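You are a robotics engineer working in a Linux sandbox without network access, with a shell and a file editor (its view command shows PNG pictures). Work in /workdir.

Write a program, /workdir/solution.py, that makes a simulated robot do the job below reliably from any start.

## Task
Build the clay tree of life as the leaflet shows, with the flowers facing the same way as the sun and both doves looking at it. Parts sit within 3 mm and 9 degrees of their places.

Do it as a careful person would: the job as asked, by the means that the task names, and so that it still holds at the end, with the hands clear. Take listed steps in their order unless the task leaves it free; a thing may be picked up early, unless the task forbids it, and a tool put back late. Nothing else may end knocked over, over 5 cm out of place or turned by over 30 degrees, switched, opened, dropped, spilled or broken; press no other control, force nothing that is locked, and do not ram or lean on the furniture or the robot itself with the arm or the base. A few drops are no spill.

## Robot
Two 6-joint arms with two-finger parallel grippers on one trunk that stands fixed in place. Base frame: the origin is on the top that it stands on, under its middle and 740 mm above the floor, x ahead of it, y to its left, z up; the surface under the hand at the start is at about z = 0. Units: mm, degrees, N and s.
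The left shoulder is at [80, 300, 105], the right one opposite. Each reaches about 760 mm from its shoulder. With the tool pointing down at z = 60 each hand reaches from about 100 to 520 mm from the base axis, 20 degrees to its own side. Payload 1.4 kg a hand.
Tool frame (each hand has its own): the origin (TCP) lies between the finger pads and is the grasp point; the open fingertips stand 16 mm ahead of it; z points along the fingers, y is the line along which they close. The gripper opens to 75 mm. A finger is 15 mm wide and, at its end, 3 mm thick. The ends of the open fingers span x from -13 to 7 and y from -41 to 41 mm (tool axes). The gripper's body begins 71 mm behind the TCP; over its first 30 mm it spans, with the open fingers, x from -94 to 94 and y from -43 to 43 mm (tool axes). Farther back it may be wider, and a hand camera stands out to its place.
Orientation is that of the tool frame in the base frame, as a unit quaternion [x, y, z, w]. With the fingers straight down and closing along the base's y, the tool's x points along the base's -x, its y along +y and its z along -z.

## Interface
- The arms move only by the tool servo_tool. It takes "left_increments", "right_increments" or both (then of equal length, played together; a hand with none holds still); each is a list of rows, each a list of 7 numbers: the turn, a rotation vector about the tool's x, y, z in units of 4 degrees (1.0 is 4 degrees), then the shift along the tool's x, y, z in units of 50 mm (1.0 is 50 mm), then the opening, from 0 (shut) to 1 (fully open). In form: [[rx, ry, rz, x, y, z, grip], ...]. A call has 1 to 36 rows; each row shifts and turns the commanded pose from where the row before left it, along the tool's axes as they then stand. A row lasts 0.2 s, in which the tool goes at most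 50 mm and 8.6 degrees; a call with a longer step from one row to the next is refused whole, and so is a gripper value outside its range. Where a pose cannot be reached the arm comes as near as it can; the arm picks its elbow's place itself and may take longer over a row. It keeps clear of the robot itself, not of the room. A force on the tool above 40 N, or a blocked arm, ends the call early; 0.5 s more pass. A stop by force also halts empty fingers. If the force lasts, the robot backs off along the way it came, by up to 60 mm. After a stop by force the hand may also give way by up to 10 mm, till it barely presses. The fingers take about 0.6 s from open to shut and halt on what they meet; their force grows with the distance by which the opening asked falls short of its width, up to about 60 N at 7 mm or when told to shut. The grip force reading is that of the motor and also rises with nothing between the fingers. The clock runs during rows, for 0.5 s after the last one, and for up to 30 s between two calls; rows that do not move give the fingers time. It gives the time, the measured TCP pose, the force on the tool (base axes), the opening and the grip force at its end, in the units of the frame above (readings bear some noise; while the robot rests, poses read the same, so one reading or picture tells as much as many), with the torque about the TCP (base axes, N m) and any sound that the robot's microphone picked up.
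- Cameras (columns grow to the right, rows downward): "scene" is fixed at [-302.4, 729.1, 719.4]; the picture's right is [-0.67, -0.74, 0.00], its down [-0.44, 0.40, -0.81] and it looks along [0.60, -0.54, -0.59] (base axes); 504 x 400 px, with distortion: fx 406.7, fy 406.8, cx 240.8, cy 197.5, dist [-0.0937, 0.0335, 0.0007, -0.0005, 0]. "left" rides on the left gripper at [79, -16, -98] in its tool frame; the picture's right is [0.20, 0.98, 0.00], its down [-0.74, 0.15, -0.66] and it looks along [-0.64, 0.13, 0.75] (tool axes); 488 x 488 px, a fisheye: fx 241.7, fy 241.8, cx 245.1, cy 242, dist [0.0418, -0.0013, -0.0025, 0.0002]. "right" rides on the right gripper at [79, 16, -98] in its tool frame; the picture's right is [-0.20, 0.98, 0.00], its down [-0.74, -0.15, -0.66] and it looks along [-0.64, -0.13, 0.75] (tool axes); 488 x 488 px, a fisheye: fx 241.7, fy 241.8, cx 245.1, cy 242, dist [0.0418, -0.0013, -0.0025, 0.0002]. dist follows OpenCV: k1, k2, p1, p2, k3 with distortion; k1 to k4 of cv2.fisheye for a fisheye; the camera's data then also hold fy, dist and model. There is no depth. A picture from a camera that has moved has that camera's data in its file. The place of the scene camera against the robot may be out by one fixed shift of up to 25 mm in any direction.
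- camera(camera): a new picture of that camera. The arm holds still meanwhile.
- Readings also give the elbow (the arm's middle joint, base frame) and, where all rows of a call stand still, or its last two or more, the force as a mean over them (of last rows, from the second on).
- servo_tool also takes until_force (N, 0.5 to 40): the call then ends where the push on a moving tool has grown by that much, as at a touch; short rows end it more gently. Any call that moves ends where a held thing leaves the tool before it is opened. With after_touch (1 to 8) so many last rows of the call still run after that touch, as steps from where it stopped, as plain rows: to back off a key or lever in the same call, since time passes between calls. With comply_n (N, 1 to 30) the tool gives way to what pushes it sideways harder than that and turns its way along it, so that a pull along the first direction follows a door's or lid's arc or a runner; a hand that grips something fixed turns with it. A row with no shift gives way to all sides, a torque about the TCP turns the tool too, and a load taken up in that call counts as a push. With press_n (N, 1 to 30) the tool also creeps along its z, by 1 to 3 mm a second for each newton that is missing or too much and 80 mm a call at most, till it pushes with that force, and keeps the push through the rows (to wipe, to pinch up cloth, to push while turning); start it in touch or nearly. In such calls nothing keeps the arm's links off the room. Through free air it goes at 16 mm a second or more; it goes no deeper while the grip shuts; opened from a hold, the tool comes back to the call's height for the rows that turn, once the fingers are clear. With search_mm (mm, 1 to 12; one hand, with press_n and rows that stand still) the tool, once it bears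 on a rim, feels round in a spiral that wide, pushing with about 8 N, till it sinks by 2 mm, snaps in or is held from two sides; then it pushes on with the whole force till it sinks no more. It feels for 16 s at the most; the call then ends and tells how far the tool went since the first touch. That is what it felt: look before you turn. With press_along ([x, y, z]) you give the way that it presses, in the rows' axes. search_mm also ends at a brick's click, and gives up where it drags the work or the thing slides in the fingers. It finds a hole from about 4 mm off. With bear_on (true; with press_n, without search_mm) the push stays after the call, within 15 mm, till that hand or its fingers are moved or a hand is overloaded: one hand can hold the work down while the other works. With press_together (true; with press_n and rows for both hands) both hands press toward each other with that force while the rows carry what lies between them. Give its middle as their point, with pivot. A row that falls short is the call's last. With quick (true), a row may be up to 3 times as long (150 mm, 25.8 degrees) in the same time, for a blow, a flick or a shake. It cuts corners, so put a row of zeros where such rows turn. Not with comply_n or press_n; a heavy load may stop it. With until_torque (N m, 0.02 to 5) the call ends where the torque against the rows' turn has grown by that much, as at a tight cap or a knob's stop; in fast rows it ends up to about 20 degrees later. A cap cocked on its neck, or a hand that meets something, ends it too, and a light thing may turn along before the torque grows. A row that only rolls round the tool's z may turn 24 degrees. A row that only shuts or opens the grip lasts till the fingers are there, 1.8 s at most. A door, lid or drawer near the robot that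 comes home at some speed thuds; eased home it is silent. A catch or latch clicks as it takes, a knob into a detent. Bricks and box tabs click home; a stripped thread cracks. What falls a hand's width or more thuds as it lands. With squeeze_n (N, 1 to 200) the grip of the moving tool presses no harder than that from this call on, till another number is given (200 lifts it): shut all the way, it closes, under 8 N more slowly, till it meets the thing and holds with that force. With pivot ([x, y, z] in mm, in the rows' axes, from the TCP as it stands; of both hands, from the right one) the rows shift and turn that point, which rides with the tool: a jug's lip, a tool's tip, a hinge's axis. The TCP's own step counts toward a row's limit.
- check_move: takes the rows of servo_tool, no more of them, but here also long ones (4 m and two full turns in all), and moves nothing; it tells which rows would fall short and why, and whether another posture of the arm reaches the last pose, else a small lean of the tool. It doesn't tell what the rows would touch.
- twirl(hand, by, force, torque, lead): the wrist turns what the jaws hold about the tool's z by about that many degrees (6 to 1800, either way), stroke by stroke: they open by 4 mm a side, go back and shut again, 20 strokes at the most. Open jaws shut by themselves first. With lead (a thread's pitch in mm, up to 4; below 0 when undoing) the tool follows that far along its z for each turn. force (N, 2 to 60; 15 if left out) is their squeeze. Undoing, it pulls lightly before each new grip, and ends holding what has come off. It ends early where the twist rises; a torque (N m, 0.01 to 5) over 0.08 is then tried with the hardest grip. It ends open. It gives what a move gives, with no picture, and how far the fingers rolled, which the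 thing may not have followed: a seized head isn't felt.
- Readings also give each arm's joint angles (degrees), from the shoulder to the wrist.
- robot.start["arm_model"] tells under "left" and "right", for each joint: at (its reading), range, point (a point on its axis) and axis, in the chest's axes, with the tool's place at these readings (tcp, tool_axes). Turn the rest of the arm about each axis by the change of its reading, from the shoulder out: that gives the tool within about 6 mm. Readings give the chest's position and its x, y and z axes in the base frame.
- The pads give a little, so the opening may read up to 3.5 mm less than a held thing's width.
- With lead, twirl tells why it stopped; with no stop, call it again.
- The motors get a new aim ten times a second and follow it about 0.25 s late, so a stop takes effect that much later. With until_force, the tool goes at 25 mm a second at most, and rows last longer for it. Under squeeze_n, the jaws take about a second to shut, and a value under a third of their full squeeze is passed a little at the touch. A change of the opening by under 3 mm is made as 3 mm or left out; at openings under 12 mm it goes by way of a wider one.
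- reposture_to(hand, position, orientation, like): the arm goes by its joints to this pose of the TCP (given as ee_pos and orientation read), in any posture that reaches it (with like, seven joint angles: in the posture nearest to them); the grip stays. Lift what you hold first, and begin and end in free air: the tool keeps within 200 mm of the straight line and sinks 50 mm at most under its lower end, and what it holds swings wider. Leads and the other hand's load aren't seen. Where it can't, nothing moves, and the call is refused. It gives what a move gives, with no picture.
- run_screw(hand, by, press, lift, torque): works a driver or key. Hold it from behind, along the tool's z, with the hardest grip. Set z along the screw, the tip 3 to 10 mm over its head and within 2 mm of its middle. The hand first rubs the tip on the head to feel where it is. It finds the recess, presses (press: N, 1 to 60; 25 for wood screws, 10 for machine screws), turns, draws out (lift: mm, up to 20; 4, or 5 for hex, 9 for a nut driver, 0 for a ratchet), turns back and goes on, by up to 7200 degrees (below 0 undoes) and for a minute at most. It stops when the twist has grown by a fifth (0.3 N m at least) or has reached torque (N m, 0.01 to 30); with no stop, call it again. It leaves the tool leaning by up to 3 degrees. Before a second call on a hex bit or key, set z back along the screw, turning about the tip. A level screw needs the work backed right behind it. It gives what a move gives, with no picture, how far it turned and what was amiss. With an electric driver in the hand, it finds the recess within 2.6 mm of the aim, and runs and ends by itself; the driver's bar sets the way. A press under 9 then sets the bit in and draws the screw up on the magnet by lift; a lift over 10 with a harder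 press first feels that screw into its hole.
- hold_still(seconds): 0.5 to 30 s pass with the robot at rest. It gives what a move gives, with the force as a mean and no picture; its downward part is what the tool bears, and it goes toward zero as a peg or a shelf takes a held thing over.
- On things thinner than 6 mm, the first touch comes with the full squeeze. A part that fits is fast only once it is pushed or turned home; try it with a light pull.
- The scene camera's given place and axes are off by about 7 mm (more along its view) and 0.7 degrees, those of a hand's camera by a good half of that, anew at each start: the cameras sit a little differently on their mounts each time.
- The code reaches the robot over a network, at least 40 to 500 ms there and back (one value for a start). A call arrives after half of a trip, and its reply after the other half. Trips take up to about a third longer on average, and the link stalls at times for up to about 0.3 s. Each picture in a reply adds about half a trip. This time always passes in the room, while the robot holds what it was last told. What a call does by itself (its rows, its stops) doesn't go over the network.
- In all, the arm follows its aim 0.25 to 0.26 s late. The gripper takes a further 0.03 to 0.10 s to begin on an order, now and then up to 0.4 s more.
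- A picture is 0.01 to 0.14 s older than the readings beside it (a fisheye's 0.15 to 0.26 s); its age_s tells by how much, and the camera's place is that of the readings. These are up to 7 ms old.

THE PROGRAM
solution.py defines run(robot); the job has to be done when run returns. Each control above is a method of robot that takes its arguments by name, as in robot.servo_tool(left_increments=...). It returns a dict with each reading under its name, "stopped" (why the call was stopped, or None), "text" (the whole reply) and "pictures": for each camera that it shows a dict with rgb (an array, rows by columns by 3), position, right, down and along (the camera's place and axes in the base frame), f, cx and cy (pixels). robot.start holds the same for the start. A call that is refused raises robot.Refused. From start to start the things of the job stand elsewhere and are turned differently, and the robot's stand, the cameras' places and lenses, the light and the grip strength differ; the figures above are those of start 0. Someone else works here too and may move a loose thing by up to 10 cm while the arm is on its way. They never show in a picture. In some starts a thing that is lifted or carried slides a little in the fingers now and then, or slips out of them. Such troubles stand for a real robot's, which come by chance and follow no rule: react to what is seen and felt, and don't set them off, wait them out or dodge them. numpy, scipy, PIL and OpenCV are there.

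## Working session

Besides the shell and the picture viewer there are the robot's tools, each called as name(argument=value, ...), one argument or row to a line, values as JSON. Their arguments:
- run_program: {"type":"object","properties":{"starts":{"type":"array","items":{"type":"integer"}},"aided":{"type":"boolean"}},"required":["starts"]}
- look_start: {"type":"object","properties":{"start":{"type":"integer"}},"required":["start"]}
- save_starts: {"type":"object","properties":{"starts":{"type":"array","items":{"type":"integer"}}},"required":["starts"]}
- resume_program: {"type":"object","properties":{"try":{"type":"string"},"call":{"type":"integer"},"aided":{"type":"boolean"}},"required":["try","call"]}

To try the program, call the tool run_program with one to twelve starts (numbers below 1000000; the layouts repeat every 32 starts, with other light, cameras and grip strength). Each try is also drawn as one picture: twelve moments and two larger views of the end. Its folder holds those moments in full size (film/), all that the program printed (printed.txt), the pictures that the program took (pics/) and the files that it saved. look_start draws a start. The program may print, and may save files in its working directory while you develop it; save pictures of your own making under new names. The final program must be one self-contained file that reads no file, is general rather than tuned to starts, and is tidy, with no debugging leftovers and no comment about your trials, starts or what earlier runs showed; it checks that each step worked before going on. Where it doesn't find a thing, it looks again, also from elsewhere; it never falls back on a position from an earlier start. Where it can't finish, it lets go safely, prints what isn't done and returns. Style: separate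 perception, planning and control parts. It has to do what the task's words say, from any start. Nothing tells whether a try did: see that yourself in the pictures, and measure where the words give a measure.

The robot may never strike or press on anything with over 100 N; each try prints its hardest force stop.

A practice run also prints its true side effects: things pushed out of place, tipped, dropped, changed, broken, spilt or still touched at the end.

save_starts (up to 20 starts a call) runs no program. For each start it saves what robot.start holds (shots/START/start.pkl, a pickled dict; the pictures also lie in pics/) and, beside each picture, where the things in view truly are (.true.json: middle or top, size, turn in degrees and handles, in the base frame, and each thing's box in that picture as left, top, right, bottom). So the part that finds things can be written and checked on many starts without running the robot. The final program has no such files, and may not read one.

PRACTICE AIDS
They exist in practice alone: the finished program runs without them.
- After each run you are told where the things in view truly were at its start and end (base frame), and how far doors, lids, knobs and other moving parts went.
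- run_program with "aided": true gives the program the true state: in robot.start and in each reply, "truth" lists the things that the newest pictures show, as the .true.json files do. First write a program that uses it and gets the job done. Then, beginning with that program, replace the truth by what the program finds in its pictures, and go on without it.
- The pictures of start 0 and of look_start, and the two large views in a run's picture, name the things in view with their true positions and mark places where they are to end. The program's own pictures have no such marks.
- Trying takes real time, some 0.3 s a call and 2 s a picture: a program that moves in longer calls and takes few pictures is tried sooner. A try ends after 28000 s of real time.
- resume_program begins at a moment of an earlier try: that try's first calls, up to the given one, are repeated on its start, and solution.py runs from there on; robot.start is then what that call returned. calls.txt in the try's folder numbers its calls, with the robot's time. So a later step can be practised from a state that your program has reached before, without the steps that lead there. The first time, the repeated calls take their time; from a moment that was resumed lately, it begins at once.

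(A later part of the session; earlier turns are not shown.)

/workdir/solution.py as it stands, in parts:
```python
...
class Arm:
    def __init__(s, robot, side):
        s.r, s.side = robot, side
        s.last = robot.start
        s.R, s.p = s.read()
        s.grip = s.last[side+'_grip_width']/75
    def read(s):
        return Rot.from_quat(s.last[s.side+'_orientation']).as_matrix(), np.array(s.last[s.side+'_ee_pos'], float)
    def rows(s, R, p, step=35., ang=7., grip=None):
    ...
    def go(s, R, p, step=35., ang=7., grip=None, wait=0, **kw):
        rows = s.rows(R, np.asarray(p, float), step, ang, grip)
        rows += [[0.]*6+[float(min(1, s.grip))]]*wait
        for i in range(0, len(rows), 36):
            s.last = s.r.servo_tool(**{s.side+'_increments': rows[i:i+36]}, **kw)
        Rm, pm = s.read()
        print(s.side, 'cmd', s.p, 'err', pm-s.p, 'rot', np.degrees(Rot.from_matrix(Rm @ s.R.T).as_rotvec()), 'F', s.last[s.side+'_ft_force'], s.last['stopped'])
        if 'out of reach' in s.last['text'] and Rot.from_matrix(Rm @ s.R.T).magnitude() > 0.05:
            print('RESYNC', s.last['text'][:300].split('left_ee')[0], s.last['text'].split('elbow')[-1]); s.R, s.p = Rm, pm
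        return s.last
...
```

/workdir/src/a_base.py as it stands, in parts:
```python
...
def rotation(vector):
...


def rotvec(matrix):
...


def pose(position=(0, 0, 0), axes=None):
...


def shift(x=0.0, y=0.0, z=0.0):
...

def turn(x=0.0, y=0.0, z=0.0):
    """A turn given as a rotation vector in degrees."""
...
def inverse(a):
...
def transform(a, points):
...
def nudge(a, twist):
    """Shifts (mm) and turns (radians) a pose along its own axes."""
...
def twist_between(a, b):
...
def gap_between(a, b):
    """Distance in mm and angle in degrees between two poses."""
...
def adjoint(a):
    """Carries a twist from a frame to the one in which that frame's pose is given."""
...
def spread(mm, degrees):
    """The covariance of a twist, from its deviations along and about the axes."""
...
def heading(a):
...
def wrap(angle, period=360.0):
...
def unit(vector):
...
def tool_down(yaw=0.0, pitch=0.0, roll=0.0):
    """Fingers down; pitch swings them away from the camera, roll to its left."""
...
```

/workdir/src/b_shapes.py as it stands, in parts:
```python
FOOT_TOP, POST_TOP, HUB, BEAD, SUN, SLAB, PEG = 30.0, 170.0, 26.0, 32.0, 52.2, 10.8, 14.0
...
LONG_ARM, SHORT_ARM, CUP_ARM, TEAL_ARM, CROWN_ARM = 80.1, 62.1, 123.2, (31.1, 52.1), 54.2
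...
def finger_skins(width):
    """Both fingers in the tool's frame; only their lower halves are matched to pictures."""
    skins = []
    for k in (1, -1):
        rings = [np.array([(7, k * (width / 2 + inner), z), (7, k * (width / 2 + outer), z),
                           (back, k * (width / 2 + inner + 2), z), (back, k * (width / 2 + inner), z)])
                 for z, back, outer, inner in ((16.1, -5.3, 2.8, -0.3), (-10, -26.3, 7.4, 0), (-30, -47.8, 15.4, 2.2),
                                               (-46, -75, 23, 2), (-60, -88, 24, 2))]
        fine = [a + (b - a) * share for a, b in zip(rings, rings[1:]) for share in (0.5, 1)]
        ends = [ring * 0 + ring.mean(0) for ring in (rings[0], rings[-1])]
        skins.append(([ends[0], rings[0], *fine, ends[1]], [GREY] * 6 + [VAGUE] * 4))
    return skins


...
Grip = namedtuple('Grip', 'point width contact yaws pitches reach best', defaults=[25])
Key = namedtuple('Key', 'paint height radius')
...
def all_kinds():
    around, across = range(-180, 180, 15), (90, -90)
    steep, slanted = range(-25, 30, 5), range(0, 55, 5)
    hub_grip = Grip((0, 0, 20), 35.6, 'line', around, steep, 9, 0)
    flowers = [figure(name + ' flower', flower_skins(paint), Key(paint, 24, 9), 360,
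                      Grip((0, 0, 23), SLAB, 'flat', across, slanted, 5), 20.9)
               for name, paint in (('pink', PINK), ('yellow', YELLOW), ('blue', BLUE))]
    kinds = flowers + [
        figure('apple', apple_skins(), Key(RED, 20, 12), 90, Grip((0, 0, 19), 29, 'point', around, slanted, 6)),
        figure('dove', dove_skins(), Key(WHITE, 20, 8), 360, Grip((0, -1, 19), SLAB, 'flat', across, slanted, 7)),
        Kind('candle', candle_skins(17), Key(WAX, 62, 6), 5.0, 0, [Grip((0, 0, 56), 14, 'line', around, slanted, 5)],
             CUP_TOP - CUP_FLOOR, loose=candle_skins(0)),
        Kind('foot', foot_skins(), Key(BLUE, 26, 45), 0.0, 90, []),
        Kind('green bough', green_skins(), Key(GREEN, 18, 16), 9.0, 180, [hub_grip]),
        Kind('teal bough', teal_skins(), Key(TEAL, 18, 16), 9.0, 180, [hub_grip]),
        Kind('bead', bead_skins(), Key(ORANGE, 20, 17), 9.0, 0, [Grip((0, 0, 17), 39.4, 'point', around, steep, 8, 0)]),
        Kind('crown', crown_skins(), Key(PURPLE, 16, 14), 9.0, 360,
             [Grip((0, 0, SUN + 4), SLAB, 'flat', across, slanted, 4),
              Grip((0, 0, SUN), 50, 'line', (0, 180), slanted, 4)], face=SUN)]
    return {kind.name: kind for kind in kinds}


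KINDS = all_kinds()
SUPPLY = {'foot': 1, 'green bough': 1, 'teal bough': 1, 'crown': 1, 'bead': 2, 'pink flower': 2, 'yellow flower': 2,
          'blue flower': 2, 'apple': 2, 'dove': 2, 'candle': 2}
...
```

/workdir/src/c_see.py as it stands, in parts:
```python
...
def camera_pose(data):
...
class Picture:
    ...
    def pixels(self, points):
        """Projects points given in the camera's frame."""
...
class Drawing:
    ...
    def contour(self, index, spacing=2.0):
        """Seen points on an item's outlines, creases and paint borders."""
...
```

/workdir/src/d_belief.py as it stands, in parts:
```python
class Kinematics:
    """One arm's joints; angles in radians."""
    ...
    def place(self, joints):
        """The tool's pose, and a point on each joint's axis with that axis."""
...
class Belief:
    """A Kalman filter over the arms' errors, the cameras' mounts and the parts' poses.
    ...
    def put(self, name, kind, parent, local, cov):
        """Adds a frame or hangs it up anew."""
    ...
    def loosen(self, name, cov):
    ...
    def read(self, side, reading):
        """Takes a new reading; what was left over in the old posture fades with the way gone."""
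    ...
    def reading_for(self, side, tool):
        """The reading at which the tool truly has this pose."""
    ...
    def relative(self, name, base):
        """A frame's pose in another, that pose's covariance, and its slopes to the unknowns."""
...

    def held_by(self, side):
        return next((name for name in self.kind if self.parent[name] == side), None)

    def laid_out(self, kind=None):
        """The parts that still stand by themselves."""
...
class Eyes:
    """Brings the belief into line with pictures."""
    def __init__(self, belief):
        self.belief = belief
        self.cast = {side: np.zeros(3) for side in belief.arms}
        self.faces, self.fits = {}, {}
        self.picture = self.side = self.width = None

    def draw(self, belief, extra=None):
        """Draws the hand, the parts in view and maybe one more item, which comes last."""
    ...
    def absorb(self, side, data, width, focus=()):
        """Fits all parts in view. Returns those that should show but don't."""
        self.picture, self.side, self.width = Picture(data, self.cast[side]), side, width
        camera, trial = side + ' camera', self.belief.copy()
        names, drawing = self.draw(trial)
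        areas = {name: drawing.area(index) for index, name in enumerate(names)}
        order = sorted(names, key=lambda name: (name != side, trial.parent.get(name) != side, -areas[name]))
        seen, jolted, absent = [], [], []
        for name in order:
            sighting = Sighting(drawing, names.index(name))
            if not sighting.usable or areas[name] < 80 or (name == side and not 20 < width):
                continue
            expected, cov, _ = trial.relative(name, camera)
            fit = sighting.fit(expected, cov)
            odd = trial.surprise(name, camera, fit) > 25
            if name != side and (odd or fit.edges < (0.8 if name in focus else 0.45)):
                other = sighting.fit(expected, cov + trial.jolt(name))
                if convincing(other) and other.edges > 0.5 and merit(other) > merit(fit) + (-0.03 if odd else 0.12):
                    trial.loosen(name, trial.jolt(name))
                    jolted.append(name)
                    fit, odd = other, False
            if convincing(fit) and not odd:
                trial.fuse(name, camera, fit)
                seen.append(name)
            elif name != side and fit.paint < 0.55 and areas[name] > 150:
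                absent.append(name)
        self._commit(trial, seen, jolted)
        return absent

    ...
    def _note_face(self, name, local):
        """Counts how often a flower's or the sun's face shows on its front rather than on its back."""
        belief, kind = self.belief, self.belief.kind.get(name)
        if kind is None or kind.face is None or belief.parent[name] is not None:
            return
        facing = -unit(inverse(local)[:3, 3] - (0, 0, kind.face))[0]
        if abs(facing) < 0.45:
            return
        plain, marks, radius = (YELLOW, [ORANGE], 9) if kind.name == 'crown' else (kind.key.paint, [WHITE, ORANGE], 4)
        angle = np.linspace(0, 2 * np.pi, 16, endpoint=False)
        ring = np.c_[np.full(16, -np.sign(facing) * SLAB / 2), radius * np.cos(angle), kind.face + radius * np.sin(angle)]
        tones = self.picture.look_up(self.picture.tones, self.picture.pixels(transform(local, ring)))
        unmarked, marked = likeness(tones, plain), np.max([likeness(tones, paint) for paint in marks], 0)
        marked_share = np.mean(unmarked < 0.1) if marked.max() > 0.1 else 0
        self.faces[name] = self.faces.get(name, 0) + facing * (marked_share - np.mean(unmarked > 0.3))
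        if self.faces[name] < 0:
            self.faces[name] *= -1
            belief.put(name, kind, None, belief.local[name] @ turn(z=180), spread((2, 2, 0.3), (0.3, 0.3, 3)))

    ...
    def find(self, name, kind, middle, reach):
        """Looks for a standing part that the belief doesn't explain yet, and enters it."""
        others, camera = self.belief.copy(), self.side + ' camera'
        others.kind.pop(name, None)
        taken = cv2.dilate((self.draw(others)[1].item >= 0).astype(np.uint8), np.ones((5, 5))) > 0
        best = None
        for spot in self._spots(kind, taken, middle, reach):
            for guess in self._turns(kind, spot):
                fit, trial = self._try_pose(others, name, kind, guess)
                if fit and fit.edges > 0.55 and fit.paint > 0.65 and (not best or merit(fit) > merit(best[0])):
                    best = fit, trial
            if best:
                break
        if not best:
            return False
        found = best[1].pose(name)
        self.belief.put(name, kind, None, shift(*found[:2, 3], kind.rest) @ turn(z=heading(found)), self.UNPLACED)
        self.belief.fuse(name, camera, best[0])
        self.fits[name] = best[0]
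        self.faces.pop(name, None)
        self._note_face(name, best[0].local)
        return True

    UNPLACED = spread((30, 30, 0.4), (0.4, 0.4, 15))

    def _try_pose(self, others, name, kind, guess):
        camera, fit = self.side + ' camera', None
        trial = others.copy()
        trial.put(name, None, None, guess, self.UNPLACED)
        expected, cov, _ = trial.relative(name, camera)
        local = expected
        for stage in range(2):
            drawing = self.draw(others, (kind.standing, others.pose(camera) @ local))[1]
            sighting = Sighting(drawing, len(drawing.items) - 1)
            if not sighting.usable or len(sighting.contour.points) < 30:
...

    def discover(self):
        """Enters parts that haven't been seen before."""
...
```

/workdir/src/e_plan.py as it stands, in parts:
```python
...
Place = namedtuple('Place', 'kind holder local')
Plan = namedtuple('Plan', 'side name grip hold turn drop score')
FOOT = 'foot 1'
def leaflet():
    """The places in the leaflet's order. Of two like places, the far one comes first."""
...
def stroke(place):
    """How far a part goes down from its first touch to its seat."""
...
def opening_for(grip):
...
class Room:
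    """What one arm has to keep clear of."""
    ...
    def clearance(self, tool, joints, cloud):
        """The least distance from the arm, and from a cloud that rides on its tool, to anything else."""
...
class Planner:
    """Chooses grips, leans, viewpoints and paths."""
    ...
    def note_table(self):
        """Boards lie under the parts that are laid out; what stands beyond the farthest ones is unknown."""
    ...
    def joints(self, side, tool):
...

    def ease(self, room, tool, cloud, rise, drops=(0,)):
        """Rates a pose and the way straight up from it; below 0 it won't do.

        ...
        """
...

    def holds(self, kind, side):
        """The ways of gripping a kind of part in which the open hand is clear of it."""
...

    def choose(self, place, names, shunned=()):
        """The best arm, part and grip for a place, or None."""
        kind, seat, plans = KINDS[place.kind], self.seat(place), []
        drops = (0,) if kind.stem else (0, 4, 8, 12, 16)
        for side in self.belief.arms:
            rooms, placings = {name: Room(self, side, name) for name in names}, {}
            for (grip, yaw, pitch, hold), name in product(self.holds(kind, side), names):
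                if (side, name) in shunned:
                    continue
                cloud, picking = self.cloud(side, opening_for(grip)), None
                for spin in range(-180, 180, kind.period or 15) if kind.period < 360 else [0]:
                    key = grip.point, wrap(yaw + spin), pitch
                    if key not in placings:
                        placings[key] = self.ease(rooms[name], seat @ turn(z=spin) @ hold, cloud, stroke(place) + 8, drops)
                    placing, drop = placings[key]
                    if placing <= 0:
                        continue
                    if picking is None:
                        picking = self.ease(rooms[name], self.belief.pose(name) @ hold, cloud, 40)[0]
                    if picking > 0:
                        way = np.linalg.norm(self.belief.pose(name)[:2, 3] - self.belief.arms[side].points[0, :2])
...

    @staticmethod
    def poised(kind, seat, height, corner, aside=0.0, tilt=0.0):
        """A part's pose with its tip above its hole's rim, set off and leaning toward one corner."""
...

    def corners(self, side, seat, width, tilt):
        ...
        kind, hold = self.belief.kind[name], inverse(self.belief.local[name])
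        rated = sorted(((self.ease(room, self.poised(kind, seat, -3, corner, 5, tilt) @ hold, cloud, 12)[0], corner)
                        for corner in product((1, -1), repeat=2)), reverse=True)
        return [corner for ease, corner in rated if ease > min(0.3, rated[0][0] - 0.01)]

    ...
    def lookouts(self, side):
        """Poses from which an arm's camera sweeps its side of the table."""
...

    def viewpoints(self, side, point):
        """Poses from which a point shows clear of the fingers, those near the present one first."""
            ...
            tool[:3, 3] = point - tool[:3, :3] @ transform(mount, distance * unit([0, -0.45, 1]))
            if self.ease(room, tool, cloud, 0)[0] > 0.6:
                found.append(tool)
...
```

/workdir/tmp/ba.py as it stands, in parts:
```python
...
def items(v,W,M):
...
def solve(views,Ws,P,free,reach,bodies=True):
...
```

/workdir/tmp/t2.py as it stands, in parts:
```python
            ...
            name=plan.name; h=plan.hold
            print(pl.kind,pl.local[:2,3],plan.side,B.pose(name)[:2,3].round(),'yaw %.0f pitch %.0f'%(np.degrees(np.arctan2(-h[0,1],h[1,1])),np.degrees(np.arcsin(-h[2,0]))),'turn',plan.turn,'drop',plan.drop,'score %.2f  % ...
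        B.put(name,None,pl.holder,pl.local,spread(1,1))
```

```bash
cd /workdir; python - <<'E'
p='/workdir/src/b_shapes.py'; s=open(p).read()
s=s.replace("""    hub_grip = Grip((0, 0, 20), 35.6, 'line', around, steep, 9, 0)
""","""
    def by_socket(x, y):
        yaw = np.degrees(np.arctan2(y, x))
        return Grip((x, y, 27), 18.8, 'line', (yaw - 90, yaw + 90), slanted, 8)

""")
s=s.replace("Key(GREEN, 18, 16), 9.0, 180, [hub_grip]),","Key(GREEN, 18, 16), 9.0, 180,\n             [by_socket(k * SHORT_ARM, 0) for k in (1, -1)]),")
s=s.replace("Key(TEAL, 18, 16), 9.0, 180, [hub_grip]),","Key(TEAL, 18, 16), 9.0, 180,\n             [by_socket(a * TEAL_ARM[0], b * TEAL_ARM[1]) for a in (1, -1) for b in (1, -1)]),")
s=s.replace("range(-25, 30, 5), range(0, 55, 5)","range(-25, 30, 5), range(10, 55, 5)")
s=s.replace("""[Grip((0, 0, SUN + 4), SLAB, 'flat', across, slanted, 4),
              Grip((0, 0, SUN), 50, 'line', (0, 180), slanted, 4)], face=SUN)""","""[Grip((0, 0, SUN + 4), SLAB, 'flat', across, slanted, 4),
              Grip((0, 0, SUN), 50, 'line', (0, 180), slanted, 6)], face=SUN)""")
open(p,'w').write(s)
p='/workdir/src/e_plan.py'; s=open(p).read()
a=s.index("    def ease("); b=s.index("    def holds(")
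s=s[:a]+'''    def ease(self, room, tool, cloud, rise):
        """Rates a pose and the way straight up from it, by joint margins and clearance: 0 (won't do) to 1."""
        if min(room.arm.solve(shift(z=z) @ tool)[1] for z in (0, rise)) < -8:
            return 0.0
        (low, margin), (high, high_margin) = (self.joints(room.side, shift(z=z) @ tool) for z in (0, rise))
        margin, gap = min(margin, high_margin), room.FAR
        for share in (0, 0.5, 1):
            if margin > 0 and gap > 3:
                gap = min(gap, room.clearance(shift(z=share * rise) @ tool, low + share * (high - low), cloud))
        return np.tanh(max(margin, 0) / 7) * np.tanh(max(gap - 3, 0) / 6)

'''+s[b:]
a=s.index("    def choose("); b=s.index("    @staticmethod\n    def poised")
s=s[:a]+'''    def choose(self, place, names, shunned=()):
        """The best arm, part and grip for a place, or None."""
        kind, seat, plans = KINDS[place.kind], self.seat(place), []
        for side in self.belief.arms:
            rooms, placings = {name: Room(self, side, name) for name in names if (side, name) not in shunned}, {}
            for (grip, yaw, pitch, hold), name in product(self.holds(kind, side), rooms):
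                cloud, picking = self.cloud(side, opening_for(grip)), None
                way = np.linalg.norm(self.belief.pose(name)[:2, 3] - self.belief.arms[side].points[0, :2])
                for spin in range(-180, 180, kind.period or 15) if kind.period < 360 else [0]:
                    key = grip.point, pitch, (yaw, spin) if kind.period > 90 else wrap(yaw + spin)
                    if key not in placings:
                        placings[key] = self.ease(rooms[name], seat @ turn(z=spin) @ hold, cloud, stroke(place) + 8)
                    if placings[key] and picking is None:
                        picking = self.ease(rooms[name], self.belief.pose(name) @ hold, cloud, 40)
                    if placings[key] and picking:
                        cost = abs(pitch - grip.best) / 60 + abs(spin) / 1000 + way / 2000
                        plans.append(Plan(side, name, grip, hold, spin, np.log(picking * placings[key]) - cost))
        return max(plans, key=lambda plan: plan.score, default=None)

'''+s[b:]
s=s.replace("'side name grip hold turn drop score'","'side name grip hold spin score'")
s=s.replace("@ hold, cloud, 12)[0], corner)","@ hold, cloud, 12), corner)").replace("self.ease(room, tool, cloud, 0)[0] > 0.6","self.ease(room, tool, cloud, 0) > 0.7")
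s=s.replace("if ease > min(0.3, rated[0][0] - 0.01)]","if ease >= 0.5 * rated[0][0]]")
open(p,'w').write(s)
p='/workdir/tmp/t2.py'; s=open(p).read()
s=s.replace("'turn',plan.turn,'drop',plan.drop,","'spin',plan.spin,np.round(plan.grip.point[:2]),")
open(p,'w').write(s)
E
python tmp/t2.py "[1,19]"
```

```text
start 1
green bough [0. 0.] left [354. 370.] yaw 90 pitch 25 spin -180 [62.  0.] score -0.69  1.4s
apple [62.1  0. ] right [ 340. -159.] yaw 30 pitch 15 spin 0 [0 0] score -1.05  11.2s
apple [-62.1   0. ] right [ 216. -303.] yaw 45 pitch 10 spin 90 [0 0] score -0.98  8.5s
pink flower [ 0.  80.1] left [ 216. -159.] yaw -90 pitch 25 spin 0 [0 0] score -0.73  0.9s
pink flower [  0.  -80.1] right [ 340. -303.] yaw 90 pitch 25 spin 0 [0 0] score -0.62  0.8s
candle [  0.  123.2] right [ 402. -303.] yaw 75 pitch 50 spin 0 [0 0] score -0.61  6.4s
candle [   0.  -123.2] right [ 402. -159.] yaw 60 pitch 25 spin 0 [0 0] score -0.19  10.5s
bead [0. 0.] left [237. 422.] yaw -90 pitch -25 spin -90 [0 0] score -1.32  5.2s
teal bough [0. 0.] left [209. 310.] yaw -31 pitch 25 spin 0 [31. 52.] score -0.15  0.9s
yellow flower [-31.1  52.1] right [ 278. -231.] yaw 90 pitch 30 spin 0 [0 0] score -0.74  0.8s
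yellow flower [-31.1 -52.1] right [ 278. -159.] yaw 90 pitch 25 spin 0 [0 0] score -0.59  0.7s
blue flower [31.1 52.1] right [ 216. -231.] yaw 90 pitch 35 spin 0 [0 0] score -0.84  1.0s
blue flower [ 31.1 -52.1] right [ 340. -231.] yaw 90 pitch 25 spin 0 [0 0] score -0.61  0.6s
bead [0. 0.] left [242. 494.] yaw -45 pitch 15 spin 0 [0 0] score -1.25  6.2s
crown [0. 0.] left [164. 456.] yaw -0 pitch 45 spin 0 [0 0] score -0.65  0.6s
dove [ 0.  54.2] right [ 402. -231.] yaw 90 pitch 40 spin 0 [ 0 -1] score -1.70  0.5s
dove [ -0.  -54.2] right [ 278. -303.] yaw -90 pitch 25 spin 0 [ 0 -1] score -1.17  0.5s
start 19
green bough [0. 0.] left [393. 444.] yaw 90 pitch 30 spin -180 [62.  0.] score -0.92  1.0s
apple [62.1  0. ] right [ 369. -146.] yaw 90 pitch 35 spin 0 [0 0] score -1.55  7.6s
apple [-62.1   0. ] right [ 248. -292.] yaw 90 pitch 25 spin 0 [0 0] score -1.16  8.8s
pink flower [ 0.  80.1] left [ 245. -148.] yaw -90 pitch 25 spin 0 [0 0] score -0.74  0.6s
pink flower [  0.  -80.1] right [ 372. -290.] yaw 90 pitch 25 spin 0 [0 0] score -0.64  0.6s
candle [  0.  123.2] left [ 431. -144.] yaw -75 pitch 50 spin 15 [0 0] score -0.75  4.3s
candle [   0.  -123.2] right [ 434. -288.] yaw 60 pitch 25 spin 0 [0 0] score -0.19  6.7s
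bead [0. 0.] left [271. 479.] yaw 105 pitch -15 spin -15 [0 0] score -3.43  3.7s
teal bough [0. 0.] left [258. 365.] yaw -31 pitch 25 spin 0 [31. 52.] score -0.17  1.0s
yellow flower [-31.1  52.1] right [ 308. -219.] yaw 90 pitch 40 spin 0 [0 0] score -1.01  0.7s
yellow flower [-31.1 -52.1] right [ 307. -147.] yaw 90 pitch 25 spin 0 [0 0] score -0.63  0.7s
blue flower [31.1 52.1] left [ 246. -220.] yaw -90 pitch 45 spin 0 [0 0] score -1.24  0.5s
blue flower [ 31.1 -52.1] right [ 370. -218.] yaw 90 pitch 30 spin 0 [0 0] score -0.80  0.6s
bead [0. 0.] left [266. 551.] yaw -30 pitch 15 spin 0 [0 0] score -1.25  3.3s
crown [0. 0.] left [194. 503.] yaw -0 pitch 35 spin 0 [0 0] score -0.35  0.3s
dove [ 0.  54.2] right [ 432. -216.] yaw 90 pitch 50 spin 0 [ 0 -1] score -1.98  0.2s
dove [ -0.  -54.2] right [ 309. -291.] yaw -90 pitch 35 spin 0 [ 0 -1] score -1.67  0.4s
```

```bash
cd /workdir; python - <<'E'
p='/workdir/src/e_plan.py'; s=open(p).read()
s=s.replace("abs(spin) / 1000","abs(spin) / (400 if kind.period else 1500)")
s=s.replace('''    def viewpoints(''','''    def rest(self, side):
        """Where an idle arm waits."""
        shoulder = self.belief.arms[side].points[0]
        return shift(*shoulder[:2], 190) @ turn(z=8 * np.sign(shoulder[1])) @ shift(310) @ tool_down(0, 14)

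    def viewpoints(''')
open(p,'w').write(s)
p='/workdir/src/b_shapes.py'; s=open(p).read()
s=s.replace("[Grip((0, 0, 17), 39.4, 'point', around, steep, 8, 0)]","[Grip((0, 0, 20), 39.4, 'point', around, steep, 9, 0)]").replace("range(-25, 30, 5), range(10, 55, 5)","range(-30, 30, 5), range(10, 55, 5)")
open(p,'w').write(s)
p='/workdir/src/d_belief.py'; s=open(p).read()
s=s.replace('''    def held_by(self, side):''','''    def forget(self, name):
        del self.kind[name]

    def take(self, side, name, grip):
        """Hangs a part on the hand that has just shut on it; the pads centre it and may turn it a little."""
        local = self.relative(name, side)[0]
        x, _, z = transform(local, grip.point)
        axis = local[:3, 0 if grip.contact == 'flat' else 2]
        wanted = {'flat': axis * (0, 1, 0), 'line': axis * (1, 0, 1), 'point': axis}[grip.contact]
        local = pose((x, 0, z), rotation(np.cross(axis, unit(wanted))) @ local[:3, :3]) @ shift(*-np.array(grip.point))
        angles = {'flat': (0.4, 2, 0.4), 'line': (1.2, 2, 1.2), 'point': (2, 2, 2)}[grip.contact]
        from_pads = adjoint(inverse(local) @ shift(x, 0, z))
        self.put(name, None, side, local, from_pads @ spread((0.8, 0.3, 0.8), angles) @ from_pads.T)

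    def held_by(self, side):''')
s=s.replace("self.faces, self.fits = {}, {}","self.faces, self.votes, self.fits = {}, {}, {}")
s=s.replace('''            elif name != side and fit.paint < 0.55 and areas[name] > 150:
                absent.append(name)
''','''            elif name != side and (fit.paint < 0.55 or fit.edges < 0.25) and areas[name] > 150:
                absent.append(name)
            self.votes[name] = self.votes.get(name, 0) + (name in seen and fit.edges > 0.5) - (name in absent)
''')
s=s.replace('''        if self.faces[name] < 0:
            self.faces[name] *= -1''','''        if self.faces[name] < -1:
            self.faces[name] *= -1''')
s=s.replace('''        self.faces.pop(name, None)
''','''        self.faces[name] = self.votes[name] = 0
''')
s=s.replace('''turn(z=heading(found)), self.UNPLACED)''','''turn(z=heading(found)), self.unplaced(kind))''')
s=s.replace('''    UNPLACED = spread((30, 30, 0.4), (0.4, 0.4, 15))
''','''    @staticmethod
    def unplaced(kind):
        return spread((30, 30, 0.4), (0.4, 0.4, 15 if kind.period > 90 or kind.name == 'foot' else 0.1))
''')
s=s.replace("trial.put(name, None, None, guess, self.UNPLACED)","trial.put(name, None, None, guess, self.unplaced(kind))")
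s=s.replace("if fit and fit.edges > 0.55 and fit.paint > 0.65 and","if fit and fit.edges > (0.7 if kind.name == 'candle' else 0.55) and fit.paint > 0.65 and")
open(p,'w').write(s)
E
cat > src/f_control.py <<'E'


# ======================================================================
# Control
# ======================================================================

class Trouble(Exception):
    """A step didn't go as meant."""


def tool_reading(reply, side):
    return pose(reply[side + '_ee_pos'], Rotation.from_quat(reply[side + '_orientation']).as_matrix())


class Arm:
    """Moves one arm. `command` is the pose that it is told; soft joints let it fall behind on contact."""

    def __init__(self, robot, side, belief, planner):
        self.robot, self.side, self.belief, self.planner = robot, side, belief, planner
        self.opening = 75.0
        self._note(robot.start)
        self.command = self.reading

    def _note(self, reply):
        self.reading, self.width = tool_reading(reply, self.side), reply[self.side + '_grip_width']
        self.belief.read(self.side, self.reading)

    def play(self, poses, stride=20.0, rests=1, **options):
        """Commands a series of poses. Returns False if the arm was stopped on the way."""
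        rows, grip = [], self.opening / 75
        for goal in poses:
            mm, degrees = gap_between(self.command, goal)
            for left in range(int(max(mm / stride, degrees / min(6, stride))) + 1, 0, -1):
                step = twist_between(self.command, goal) / left
                rows.append([*(np.degrees(step[3:]) / 4).tolist(), *(step[:3] / 50).tolist(), grip])
                self.command = nudge(self.command, step)
        rows += [[0.0] * 6 + [grip]] * rests
        for first in range(0, len(rows), 36):
            reply = self.robot.servo_tool(**{self.side + '_increments': rows[first:first + 36]}, **options)
            self._note(reply)
            if reply['stopped']:
                self.command = self.reading
                return False
        return True

    def steer(self, tool, stride=2.0, **options):
        """Commands a true pose, whether or not the tool can follow."""
        return self.play([self.belief.reading_for(self.side, tool)], stride, **options)

    def reach(self, tool, within=2.0, stride=10.0, **options):
        """Goes straight to a true pose through free air."""
        for _ in range(4):
            self.command = self.reading
            if not self.steer(tool, stride, rests=2, **options):
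                raise Trouble('the hand met something')
            mm, degrees = gap_between(self.belief.pose(self.side), tool)
            if mm < within and degrees < within:
                return
        if mm > 6:
            raise Trouble('the arm fell short')

    def travel(self, tool):
        """Goes to a true pose round whatever is in the way."""
        route = self.planner.route(self.side, tool, max(self.width, self.opening))
        if route is None:
            raise Trouble('there is no clear way')
        self.command = self.reading
        if not self.play(route, 30, rests=2):
            raise Trouble('the arm was stopped')
        mm, degrees = gap_between(self.reading, route[-1])
        if mm > 25 or degrees > 10:
            raise Trouble('the arm fell short')

    def rise(self, height, stride=6.0):
        self.command = self.reading
        self.play([shift(z=height) @ self.reading], stride, rests=2)

    def open(self, width):
        self.opening = float(width)
        self.play([], rests=3)

    def shut(self):
        self.opening = 0.0
        self.play([], rests=7, squeeze_n=SQUEEZE)


SQUEEZE = 45
TILT, OFFSET = 7.0, 2.0


class Builder:
    """Carries out the leaflet's steps."""

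    def __init__(self, robot):
        self.robot, start, sides = robot, robot.start, ('left', 'right')
        self.belief = Belief({side: Kinematics(start, side) for side in sides},
                             {side: inverse(tool_reading(start, side)) @ camera_pose(start['pictures'][side])
                              for side in sides})
        self.eyes, self.planner = Eyes(self.belief), Planner(self.belief)
        self.arms = {side: Arm(robot, side, self.belief, self.planner) for side in sides}
        self.grips = {}

    # Looking

    def look(self, arm, *focus):
        """Takes a picture and follows up parts that have been moved. Tells whether those in focus show."""
        data = self.robot.camera(camera=arm.side)['pictures'][arm.side]
        for name in self.eyes.absorb(arm.side, data, arm.width, focus):
            if self.belief.parent[name] is None:
                self.eyes.find(name, self.belief.kind[name], self.belief.pose(name)[:2, 3], 130)
        return all(name in self.eyes.fits for name in focus)

    def survey(self):
        """Sweeps the table until every part has been seen from two places."""
        for side, arm in self.arms.items():
            self.eyes.absorb(side, self.robot.start['pictures'][side], arm.width)
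            arm.reach(self.planner.lookouts(side)[0], 8, 20)
        wanted = sum(SUPPLY.values())
        for first, last in ((0, 4), (4, 7), (7, 10)):
            for side, arm in self.arms.items():
                for lookout in self.planner.lookouts(side)[first:last]:
                    arm.travel(lookout)
                    self.look(arm)
                    for name in self.belief.laid_out():
                        if self.eyes.votes[name] < 0:
                            self.belief.forget(name)
                    self.eyes.discover()
                arm.travel(self.planner.rest(side))
            if sum(self.eyes.votes[name] > 0 for name in self.belief.kind) == wanted:
                break
        if FOOT not in self.belief.kind:
            raise Trouble('the foot was not found')
        self.planner.note_table()
        self.square_apples()

    def square_apples(self):
        """An apple's peg is hidden, but it stands square to the board like those of its neighbours."""
        belief = self.belief
        flat = [belief.pose(name) for name in belief.laid_out() if belief.kind[name].stem and belief.kind[name].period > 90]
        for name in belief.laid_out(KINDS['apple']):
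            yaw = np.median([wrap(heading(at), 90) for at in flat] or [0])
            belief.put(name, None, None, pose(belief.pose(name)[:3, 3]) @ turn(z=yaw), spread((1, 1, 0.4), (0.4, 0.4, 0.1)))

    def seek(self, arm, name):
        """Looks for a part from other places."""
        kind, last = self.belief.kind[name], self.belief.pose(name)
        arm.open(75)
        for viewpoint in self.planner.viewpoints(arm.side, transform(last, kind.middle))[::3][:5]:
            arm.travel(viewpoint)
            if self.look(arm, name) or self.eyes.find(name, kind, last[:2, 3], 200):
                return
        self.belief.forget(name)

    def park(self, arm):
        rest = self.planner.rest(arm.side)
        if gap_between(self.belief.pose(arm.side), rest)[0] > 30:
            arm.travel(rest)

    # Picking

    def pick(self, arm, plan):
        name, planned = plan.name, self.belief.pose(plan.name)
        arm.opening = opening_for(plan.grip)
        arm.travel(shift(z=40) @ planned @ plan.hold)
        for height in (20, 0):
            if not self.look(arm, name):
                arm.rise(20 - height)
                self.seek(arm, name)
                raise Trouble(f'the {name} was not where it had been')
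            mm, degrees = gap_between(planned, self.belief.pose(name))
            if mm > 10 or degrees > 10:
                raise Trouble(f'the {name} has been moved')
            arm.reach(shift(z=height) @ self.belief.pose(name) @ plan.hold, 1.5 if height else 1.0, 5)
        self.look(arm, name)
        if gap_between(self.belief.pose(arm.side), self.belief.pose(name) @ plan.hold)[0] > 1.5:
            arm.reach(self.belief.pose(name) @ plan.hold, 1.0)
        arm.shut()
        if abs(arm.width + 1.5 - plan.grip.width) > 4.5:
            arm.open(opening_for(plan.grip))
            arm.rise(40)
            raise Trouble(f'the grip on the {name} missed')
        self.belief.take(arm.side, name, plan.grip)
        self.grips[arm.side] = arm.width
        arm.rise(32, 4)
        self.watch(arm)

    def watch(self, arm):
        """Looks at the held part and at what is near it."""
        name = self.belief.held_by(arm.side)
        if arm.width < self.grips[arm.side] - 5:
            raise Trouble(f'the {name} has slipped out')
        return self.look(arm, name)

    # Inserting

    def tool_for(self, arm, part):
        return part @ inverse(self.belief.local[self.belief.held_by(arm.side)])

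    def line_up(self, arm, goal, rounds=3):
        """Brings the held part to goal(), which each picture refines."""
        for _ in range(rounds):
            arm.reach(self.tool_for(arm, goal()), 0.8, 6)
            self.watch(arm)
            if gap_between(self.tool_for(arm, goal()), self.belief.pose(arm.side))[0] < 1.0:
                return

    def lower(self, arm, path, heights, give=1.2):
        """Lowers the held part along path(height) until it bears on something.

        The first height is in free air and shows how far the arm trails there. Returns
        the height reached, that trail, and whether the part bears.
        """
        trail = None
        for height in heights:
            arm.steer(self.tool_for(arm, path(height)))
            behind = self.behind(arm, path(height))
            trail = min(behind, 2.0) if trail is None else trail
            if behind - trail > give:
                return height + behind, trail, True
        return height + behind, trail, False

    def behind(self, arm, goal):
        """How far the held part's tip is above where a goal would have it."""
        name = self.belief.held_by(arm.side)
        tip = (0, 0, self.belief.kind[name].tip)
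        return (transform(self.belief.pose(name), tip) - transform(goal, tip))[2]

    def plug(self, arm, place, spin):
        """Sets a peg into its hole: leaning, so that one corner dips in and is drawn to the hole's corner."""
        kind = KINDS[place.kind]

        def seat():
            return self.planner.seat(place) @ turn(z=spin)

        def poised(height, aside=-OFFSET, tilt=TILT):
            return self.planner.poised(kind, seat(), height, corner, aside, tilt)

        corners = self.planner.corners(arm.side, seat(), arm.width, TILT)
        corner = corners[0]
        arm.travel(self.tool_for(arm, poised(25)))
        self.watch(arm)
        for attempt in range(8):
            corner = corners[attempt % len(corners)]
            self.line_up(arm, lambda: poised(5.5))
            first, trail, bears = self.lower(arm, poised, (2.5, 0, -1, -2, -3, -4, -5, -6))
            height, aside = first, -OFFSET
            while bears and aside < 10 and height > first - 1.2:
                aside += 2.5
                goal = poised(height - trail - 1.7, aside)
                arm.steer(self.tool_for(arm, goal), 1.0)
                height += self.behind(arm, goal) - trail - 1.7
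            for tilt, share in ((TILT, 1), (TILT, 1), (TILT / 2, 0.5), (0, 0)):
                goal = poised(height - trail - 2, share * aside, tilt)
                arm.steer(self.tool_for(arm, goal), 1.5)
                height += self.behind(arm, goal) - trail - 2
            if height < first - 3 or height < -6:
                break
            self.belief.loosen(place.holder, spread(0.2, (0.7, 0.7, 2)))
            arm.steer(self.tool_for(arm, poised(6, 0, 0)))
        else:
            raise Trouble(f'the {kind.name} would not go in')
        self.push_home(arm, lambda height: poised(height, 0, 0), height, -kind.stem, trail)

    def push_home(self, arm, path, height, bottom, trail):
        stalls = 0
        while stalls < 2 and height > bottom - 4:
            push = 2.2 + stalls
            goal = path(height - trail - push)
            arm.steer(self.tool_for(arm, goal))
            gone = push + trail - self.behind(arm, goal)
            height -= gone
            stalls = stalls + 1 if gone < 0.5 else 0
        arm.steer(self.tool_for(arm, path(height - trail)))
        if height > bottom + 2.5:
            raise Trouble('the part sticks above its seat')

    def thread(self, arm, place, spin):
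        """Slides a part down the post."""
        length = stroke(place)

        def over(height, offset=(0, 0)):
            return self.planner.seat(place) @ shift(*offset, length + height) @ turn(z=spin)

        arm.travel(self.tool_for(arm, over(12)))
        self.watch(arm)
        for attempt in range(14):
            offset = min(0.9 * np.sqrt(attempt // 2), 2.2) * np.array([np.cos(2.4 * attempt), np.sin(2.4 * attempt)])
            self.line_up(arm, lambda: over(5, offset))
            height, trail, bears = self.lower(arm, lambda z: over(z, offset), (2.5, 0, -1.5, -3, -4.5, -6, -8), 1.8)
            if not bears:
                break
            arm.steer(self.tool_for(arm, over(6, offset)))
        else:
            raise Trouble(f'the {place.kind} would not go onto the post')
        while height > 6 - length:
            self.watch(arm)
            steps = np.linspace(height - 2, max(height - 40, 4 - length), 7)
            height, trail, bears = self.lower(arm, over, steps, 3.0)
            if bears:
                raise Trouble(f'the {place.kind} sticks on the post')
        self.push_home(arm, over, height, -length, trail)

    def release(self, arm, plan, place):
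        name = plan.name
        arm.open(opening_for(plan.grip))
        local = place.local @ turn(z=0 if KINDS[place.kind].period else plan.spin)
        self.belief.put(name, None, place.holder, local, spread((0.4, 0.4, 0.6), (1, 1, 2)))
        self.belief.loosen(place.holder, spread(0.3, (0.3, 0.3, 1)))
        arm.rise(30, 5)
        seen = self.look(arm, name)
        mm, degrees = gap_between(local, self.belief.local[name])
        if not seen or mm > 2.5 or degrees > 7:
            print(f'The {name} may not sit right.')

    def fill(self, place):
        """Fetches a part and sets it into its place."""
        kind = KINDS[place.kind]
        for _ in range(5):
            plan = self.planner.choose(place, self.belief.laid_out(kind))
            if plan is None:
                raise Trouble(f'no {kind.name} can be brought to its place')
            arm = self.arms[plan.side]
            for other in self.arms.values():
                if other is not arm:
                    self.park(other)
            try:
                self.pick(arm, plan)
            except Trouble:
                if self.belief.held_by(arm.side):
                    raise
                continue
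            (self.plug if kind.stem else self.thread)(arm, place, plan.spin)
            return self.release(arm, plan, place)
        raise Trouble(f'no {kind.name} could be picked up')

    def build(self):
        todo = leaflet()
        try:
            self.survey()
            while todo:
                self.fill(todo[0])
                del todo[0]
        except Trouble as trouble:
            print(f'Stopped, since {trouble}. Not done:', ', '.join(place.kind for place in todo))
            return
        for arm in self.arms.values():
            self.park(arm)


def run(robot):
    Builder(robot).build()
E
cat > tmp/hooks.py <<'E'


# ---- development hooks ----
import pickle, time, traceback, os
np.set_printoptions(precision=1, suppress=True, linewidth=200)
_LOG = open('log.txt', 'w', buffering=1)
_N = {'look': 0, 'call': 0, 'time': 0, 'place': None, 'b': None}
def say(*a, loud=False):
    print(f"[{_N['call']} {_N['time']:.0f}s]", *a, file=_LOG)
    if loud: print(*a)
def _short(n): return ''.join(w[:2] for w in n.split())
def _overlay(eyes, sc=2):
    names, d = eyes.draw(eyes.belief); p = eyes.picture
    im = cv2.resize((255*(p.rgb[:, :, ::-1]/255)**0.8).astype(np.uint8), None, fx=sc, fy=sc, interpolation=cv2.INTER_CUBIC)
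    for i, n in enumerate(names):
        c = d.contour(i, 2.5)
        for q in p.pixels(transform(d.local[i], c.points)): cv2.circle(im, tuple(np.int32(((q+.5)*sc-.5)*16)), 10, (0, 255, 0) if n in eyes.fits else (255, 0, 255), -1, cv2.LINE_AA, 4)
    return im[::-1, ::-1]
class _Robot:
    def __init__(s, r): s.r = r; s.start = r.start
    def __getattr__(s, k):
        f = getattr(s.r, k)
        def g(*a, **kw):
            out = f(*a, **kw); _N['call'] += 1; _N['time'] = out.get('time', _N['time']); _N['reply'] = out
            if out.get('stopped') or 'out of reach' in out['text'] or 'thud' in out['text'] or 'sound' in out['text']:
                say('REPLY', out.get('stopped'), [l for l in out['text'].split('\n') if not l.startswith(('left_', 'right_', 'time', 'chest'))])
            return out
        return g
def _state(b):
    return dict(belief={k: v for k, v in vars(b.belief).items() if k not in ('arms', 'kind', '_frames')}, kind={n: k.name for n, k in b.belief.kind.items()},
                eyes={k: v for k, v in vars(b.eyes).items() if k not in ('belief', 'picture', 'fits')}, planner={k: v for k, v in vars(b.planner).items() if k != 'belief'},
                arms={s: a.opening for s, a in b.arms.items()})
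def _wrap(cls, name, before=None, after=None):
    f = getattr(cls, name)
    def g(self, *a, **k):
        if before: before(self, *a, **k)
        try: out = f(self, *a, **k)
        except Trouble as t:
            if not getattr(t, 'said', 0): say('TROUBLE in', name, t, loud=True); t.said = 1
            raise
        if after: after(self, out, *a, **k)
        return out
    setattr(cls, name, g)
def _pre_absorb(e, side, data, width, focus=()):
    _N['look'] += 1; os.makedirs('looks', exist_ok=True)
    pickle.dump((_state(_N['b']), side, data, width, focus), open(f"looks/{_N['look']:03d}.pkl", 'wb')); _N['t0'] = time.process_time()
def _post_absorb(e, out, side, data, width, focus=()):
    say('look', _N['look'], side, 'absent', out, ' '.join(f"{_short(n)}:{100*f.edges:.0f}/{100*f.paint:.0f}" for n, f in e.fits.items()), _rel(side))
    cv2.imwrite(f"looks/{_N['look']:03d}.jpg", _overlay(e))
def _rel(side):
    b, place = _N['b'].belief, _N['place']; n = b.held_by(side)
    if not n or place is None: return ''
    k = b.kind[n]; r = inverse(b.pose(place.holder) @ place.local) @ b.pose(n); tip = transform(r, (0, 0, k.tip)) - (0, 0, k.tip + stroke(place))
    if np.linalg.norm(tip[:2]) > 40: return f'inhand {b.local[n][:3, 3]}'
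    return f'tip {tip} lean {np.degrees(r[:2, 2])} yaw {wrap(heading(r), 90):.1f} inhand {b.local[n][:3, 3]}'
def _post_play(arm, out, poses, *a, **k):
    r = _N['reply']; s = arm.side
    say('   ', s[0], len(poses), arm.belief.pose(s)[:3, 3], 'lag', arm.command[:3, 3]-arm.reading[:3, 3], 'F', np.array(r[s+'_ft_force']), 'w', arm.width, _rel(s))
def _post_choose(p, plan, *a, **k):
    if plan: h = plan.hold; say('PLAN', plan.name, plan.side, np.round(plan.grip.point), 'yaw %.0f pitch %.0f' % (np.degrees(np.arctan2(-h[0, 1], h[1, 1])), np.degrees(np.arcsin(-h[2, 0]))), 'spin', plan.spin, 'score %.2f' % plan.score)
def _pre_fill(b, place):
    _N['place'] = place; say('FILL', place.kind, place.local[:3, 3])
    pickle.dump((_state(b), b.robot.start, _N['call']), open(f"state_{_N['call']}.pkl", 'wb')) if False else None
def _post_survey(b, out):
    for n in b.belief.kind: say(n, b.belief.pose(n)[:3, 3], round(heading(b.belief.pose(n))), b.eyes.votes[n], round(b.eyes.faces.get(n, 0), 1))
def _post_release(b, out, arm, plan, place):
    t = twist_between(place.local, b.belief.local[plan.name]); say('PLACED', plan.name, t[:3], np.degrees(t[3:]), 'holder', np.degrees(rotvec(b.belief.local[place.holder])))
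_wrap(Eyes, 'absorb', _pre_absorb, _post_absorb)
_wrap(Eyes, 'find', None, lambda e, out, name, *a: out and say('found', name, e.belief.pose(name)[:3, 3], round(heading(e.belief.pose(name))), '%.2f %.2f' % e.fits[name][3:]))
_wrap(Belief, 'forget', lambda b, name: say('forget', name))
_wrap(Arm, 'play', None, _post_play)
_wrap(Planner, 'choose', None, _post_choose)
_wrap(Builder, 'fill', _pre_fill)
_wrap(Builder, 'survey', None, _post_survey)
_wrap(Builder, 'release', lambda *a: say('release'), _post_release)
for _m in ('pick', 'plug', 'thread', 'line_up', 'lower', 'push_home', 'seek'): _wrap(Builder, _m, lambda *a, _m=_m, **k: say(_m))
def run(robot):
    b = _N['b'] = Builder(_Robot(robot)); t0 = time.time()
    if STEPS is not None:
        all_steps = leaflet(); globals()['leaflet'] = lambda: [all_steps[k] for k in STEPS]
    try: b.build()
    except Exception: say(traceback.format_exc(), loud=True)
    print('calls', _N['call'], 'looks', _N['look'], 'real %.0f' % (time.time()-t0), 'cpu %.0f' % time.process_time())
E
cat > build.sh <<'E'
#!/bin/bash
# build.sh [STEPS|final]
cd /workdir
cat src/*.py > solution.py
if [ "$1" != final ]; then echo "STEPS = ${1:-None}" >> solution.py; cat tmp/hooks.py >> solution.py; fi
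python -m py_compile solution.py && wc -l solution.py
E
chmod +x build.sh; ./build.sh
```

```text
1791 solution.py
```

run_program(
  starts=[1],
)

```text
start 1: the program ran to its end; ended at 382 s after 154 calls; force stops 0; side effects: tree apple0 is still touched; picture: runs/012_start1/film.png
truly, at the start (base frame, mm): green bough middle [354.0, 370.0, 32.0], turned -94.0 degrees; teal bough middle [209.0, 310.0, 26.0], turned -94.0 degrees; sun crown middle [164.0, 456.0, 48.0], turned -94.0 degrees; orange bead middle [242.0, 494.0, 25.0], turned -94.0 degrees; orange bead middle [237.0, 422.0, 25.0], turned -94.0 degrees; candle middle [402.0, -159.0, 44.0], turned -90.0 degrees; candle middle [402.0, -303.0, 44.0], turned -90.0 degrees; pink flower middle [340.0, -303.0, 34.0], turned -90.0 degrees; pink flower middle [216.0, -159.0, 34.0], turned -90.0 degrees; red clay apple middle [340.0, -159.0, 31.0], turned -90.0 degrees; red clay apple middle [216.0, -303.0, 31.0], turned -90.0 degrees; yellow flower middle [278.0, -231.0, 34.0], turned -90.0 degrees; yellow flower middle [278.0, -159.0, 34.0], turned -90.0 degrees; blue flower middle [216.0, -231.0, 34.0], turned -90.0 degrees; blue flower middle [340.0, -231.0, 34.0], turned -90.0 degrees; white dove middle [402.0, -231.0, 32.0], turned -90.0 degrees
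truly, at the end (base frame, mm): green bough middle [220.0, 90.0, 57.0], turned 91.0 degrees; teal bough middle [209.0, 310.0, 26.0], turned -94.0 degrees; sun crown middle [165.0, 456.0, 48.0], turned -94.0 degrees; orange bead middle [242.0, 494.0, 25.0], turned -94.0 degrees; orange bead middle [237.0, 422.0, 25.0], turned -94.0 degrees; candle middle [402.0, -159.0, 44.0], turned -90.0 degrees; candle middle [402.0, -303.0, 44.0], turned -90.0 degrees; pink flower middle [340.0, -303.0, 34.0], turned -90.0 degrees; pink flower middle [216.0, -159.0, 34.0], turned -90.0 degrees; red clay apple middle [283.0, 90.0, 82.0], turned -87.0 degrees; red clay apple middle [216.0, -303.0, 31.0], turned -90.0 degrees; yellow flower middle [278.0, -231.0, 34.0], turned -90.0 degrees; yellow flower middle [278.0, -159.0, 34.0], turned -90.0 degrees; blue flower middle [216.0, -231.0, 34.0], turned -90.0 degrees; blue flower middle [340.0, -231.0, 34.0], turned -90.0 degrees; white dove middle [402.0, -231.0, 32.0], turned -90.0 degrees
The green bough 1 may not sit right.
TROUBLE in push_home the part sticks above its seat
Stopped, since the part sticks above its seat. Not done: apple, apple, pink flower, pink flower, candle, candle, bead, teal bough, yellow flower, yellow flower, blue flower, blue flower, bead, crown, dove, dove
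calls 154 looks 40 real 228 cpu 66
```

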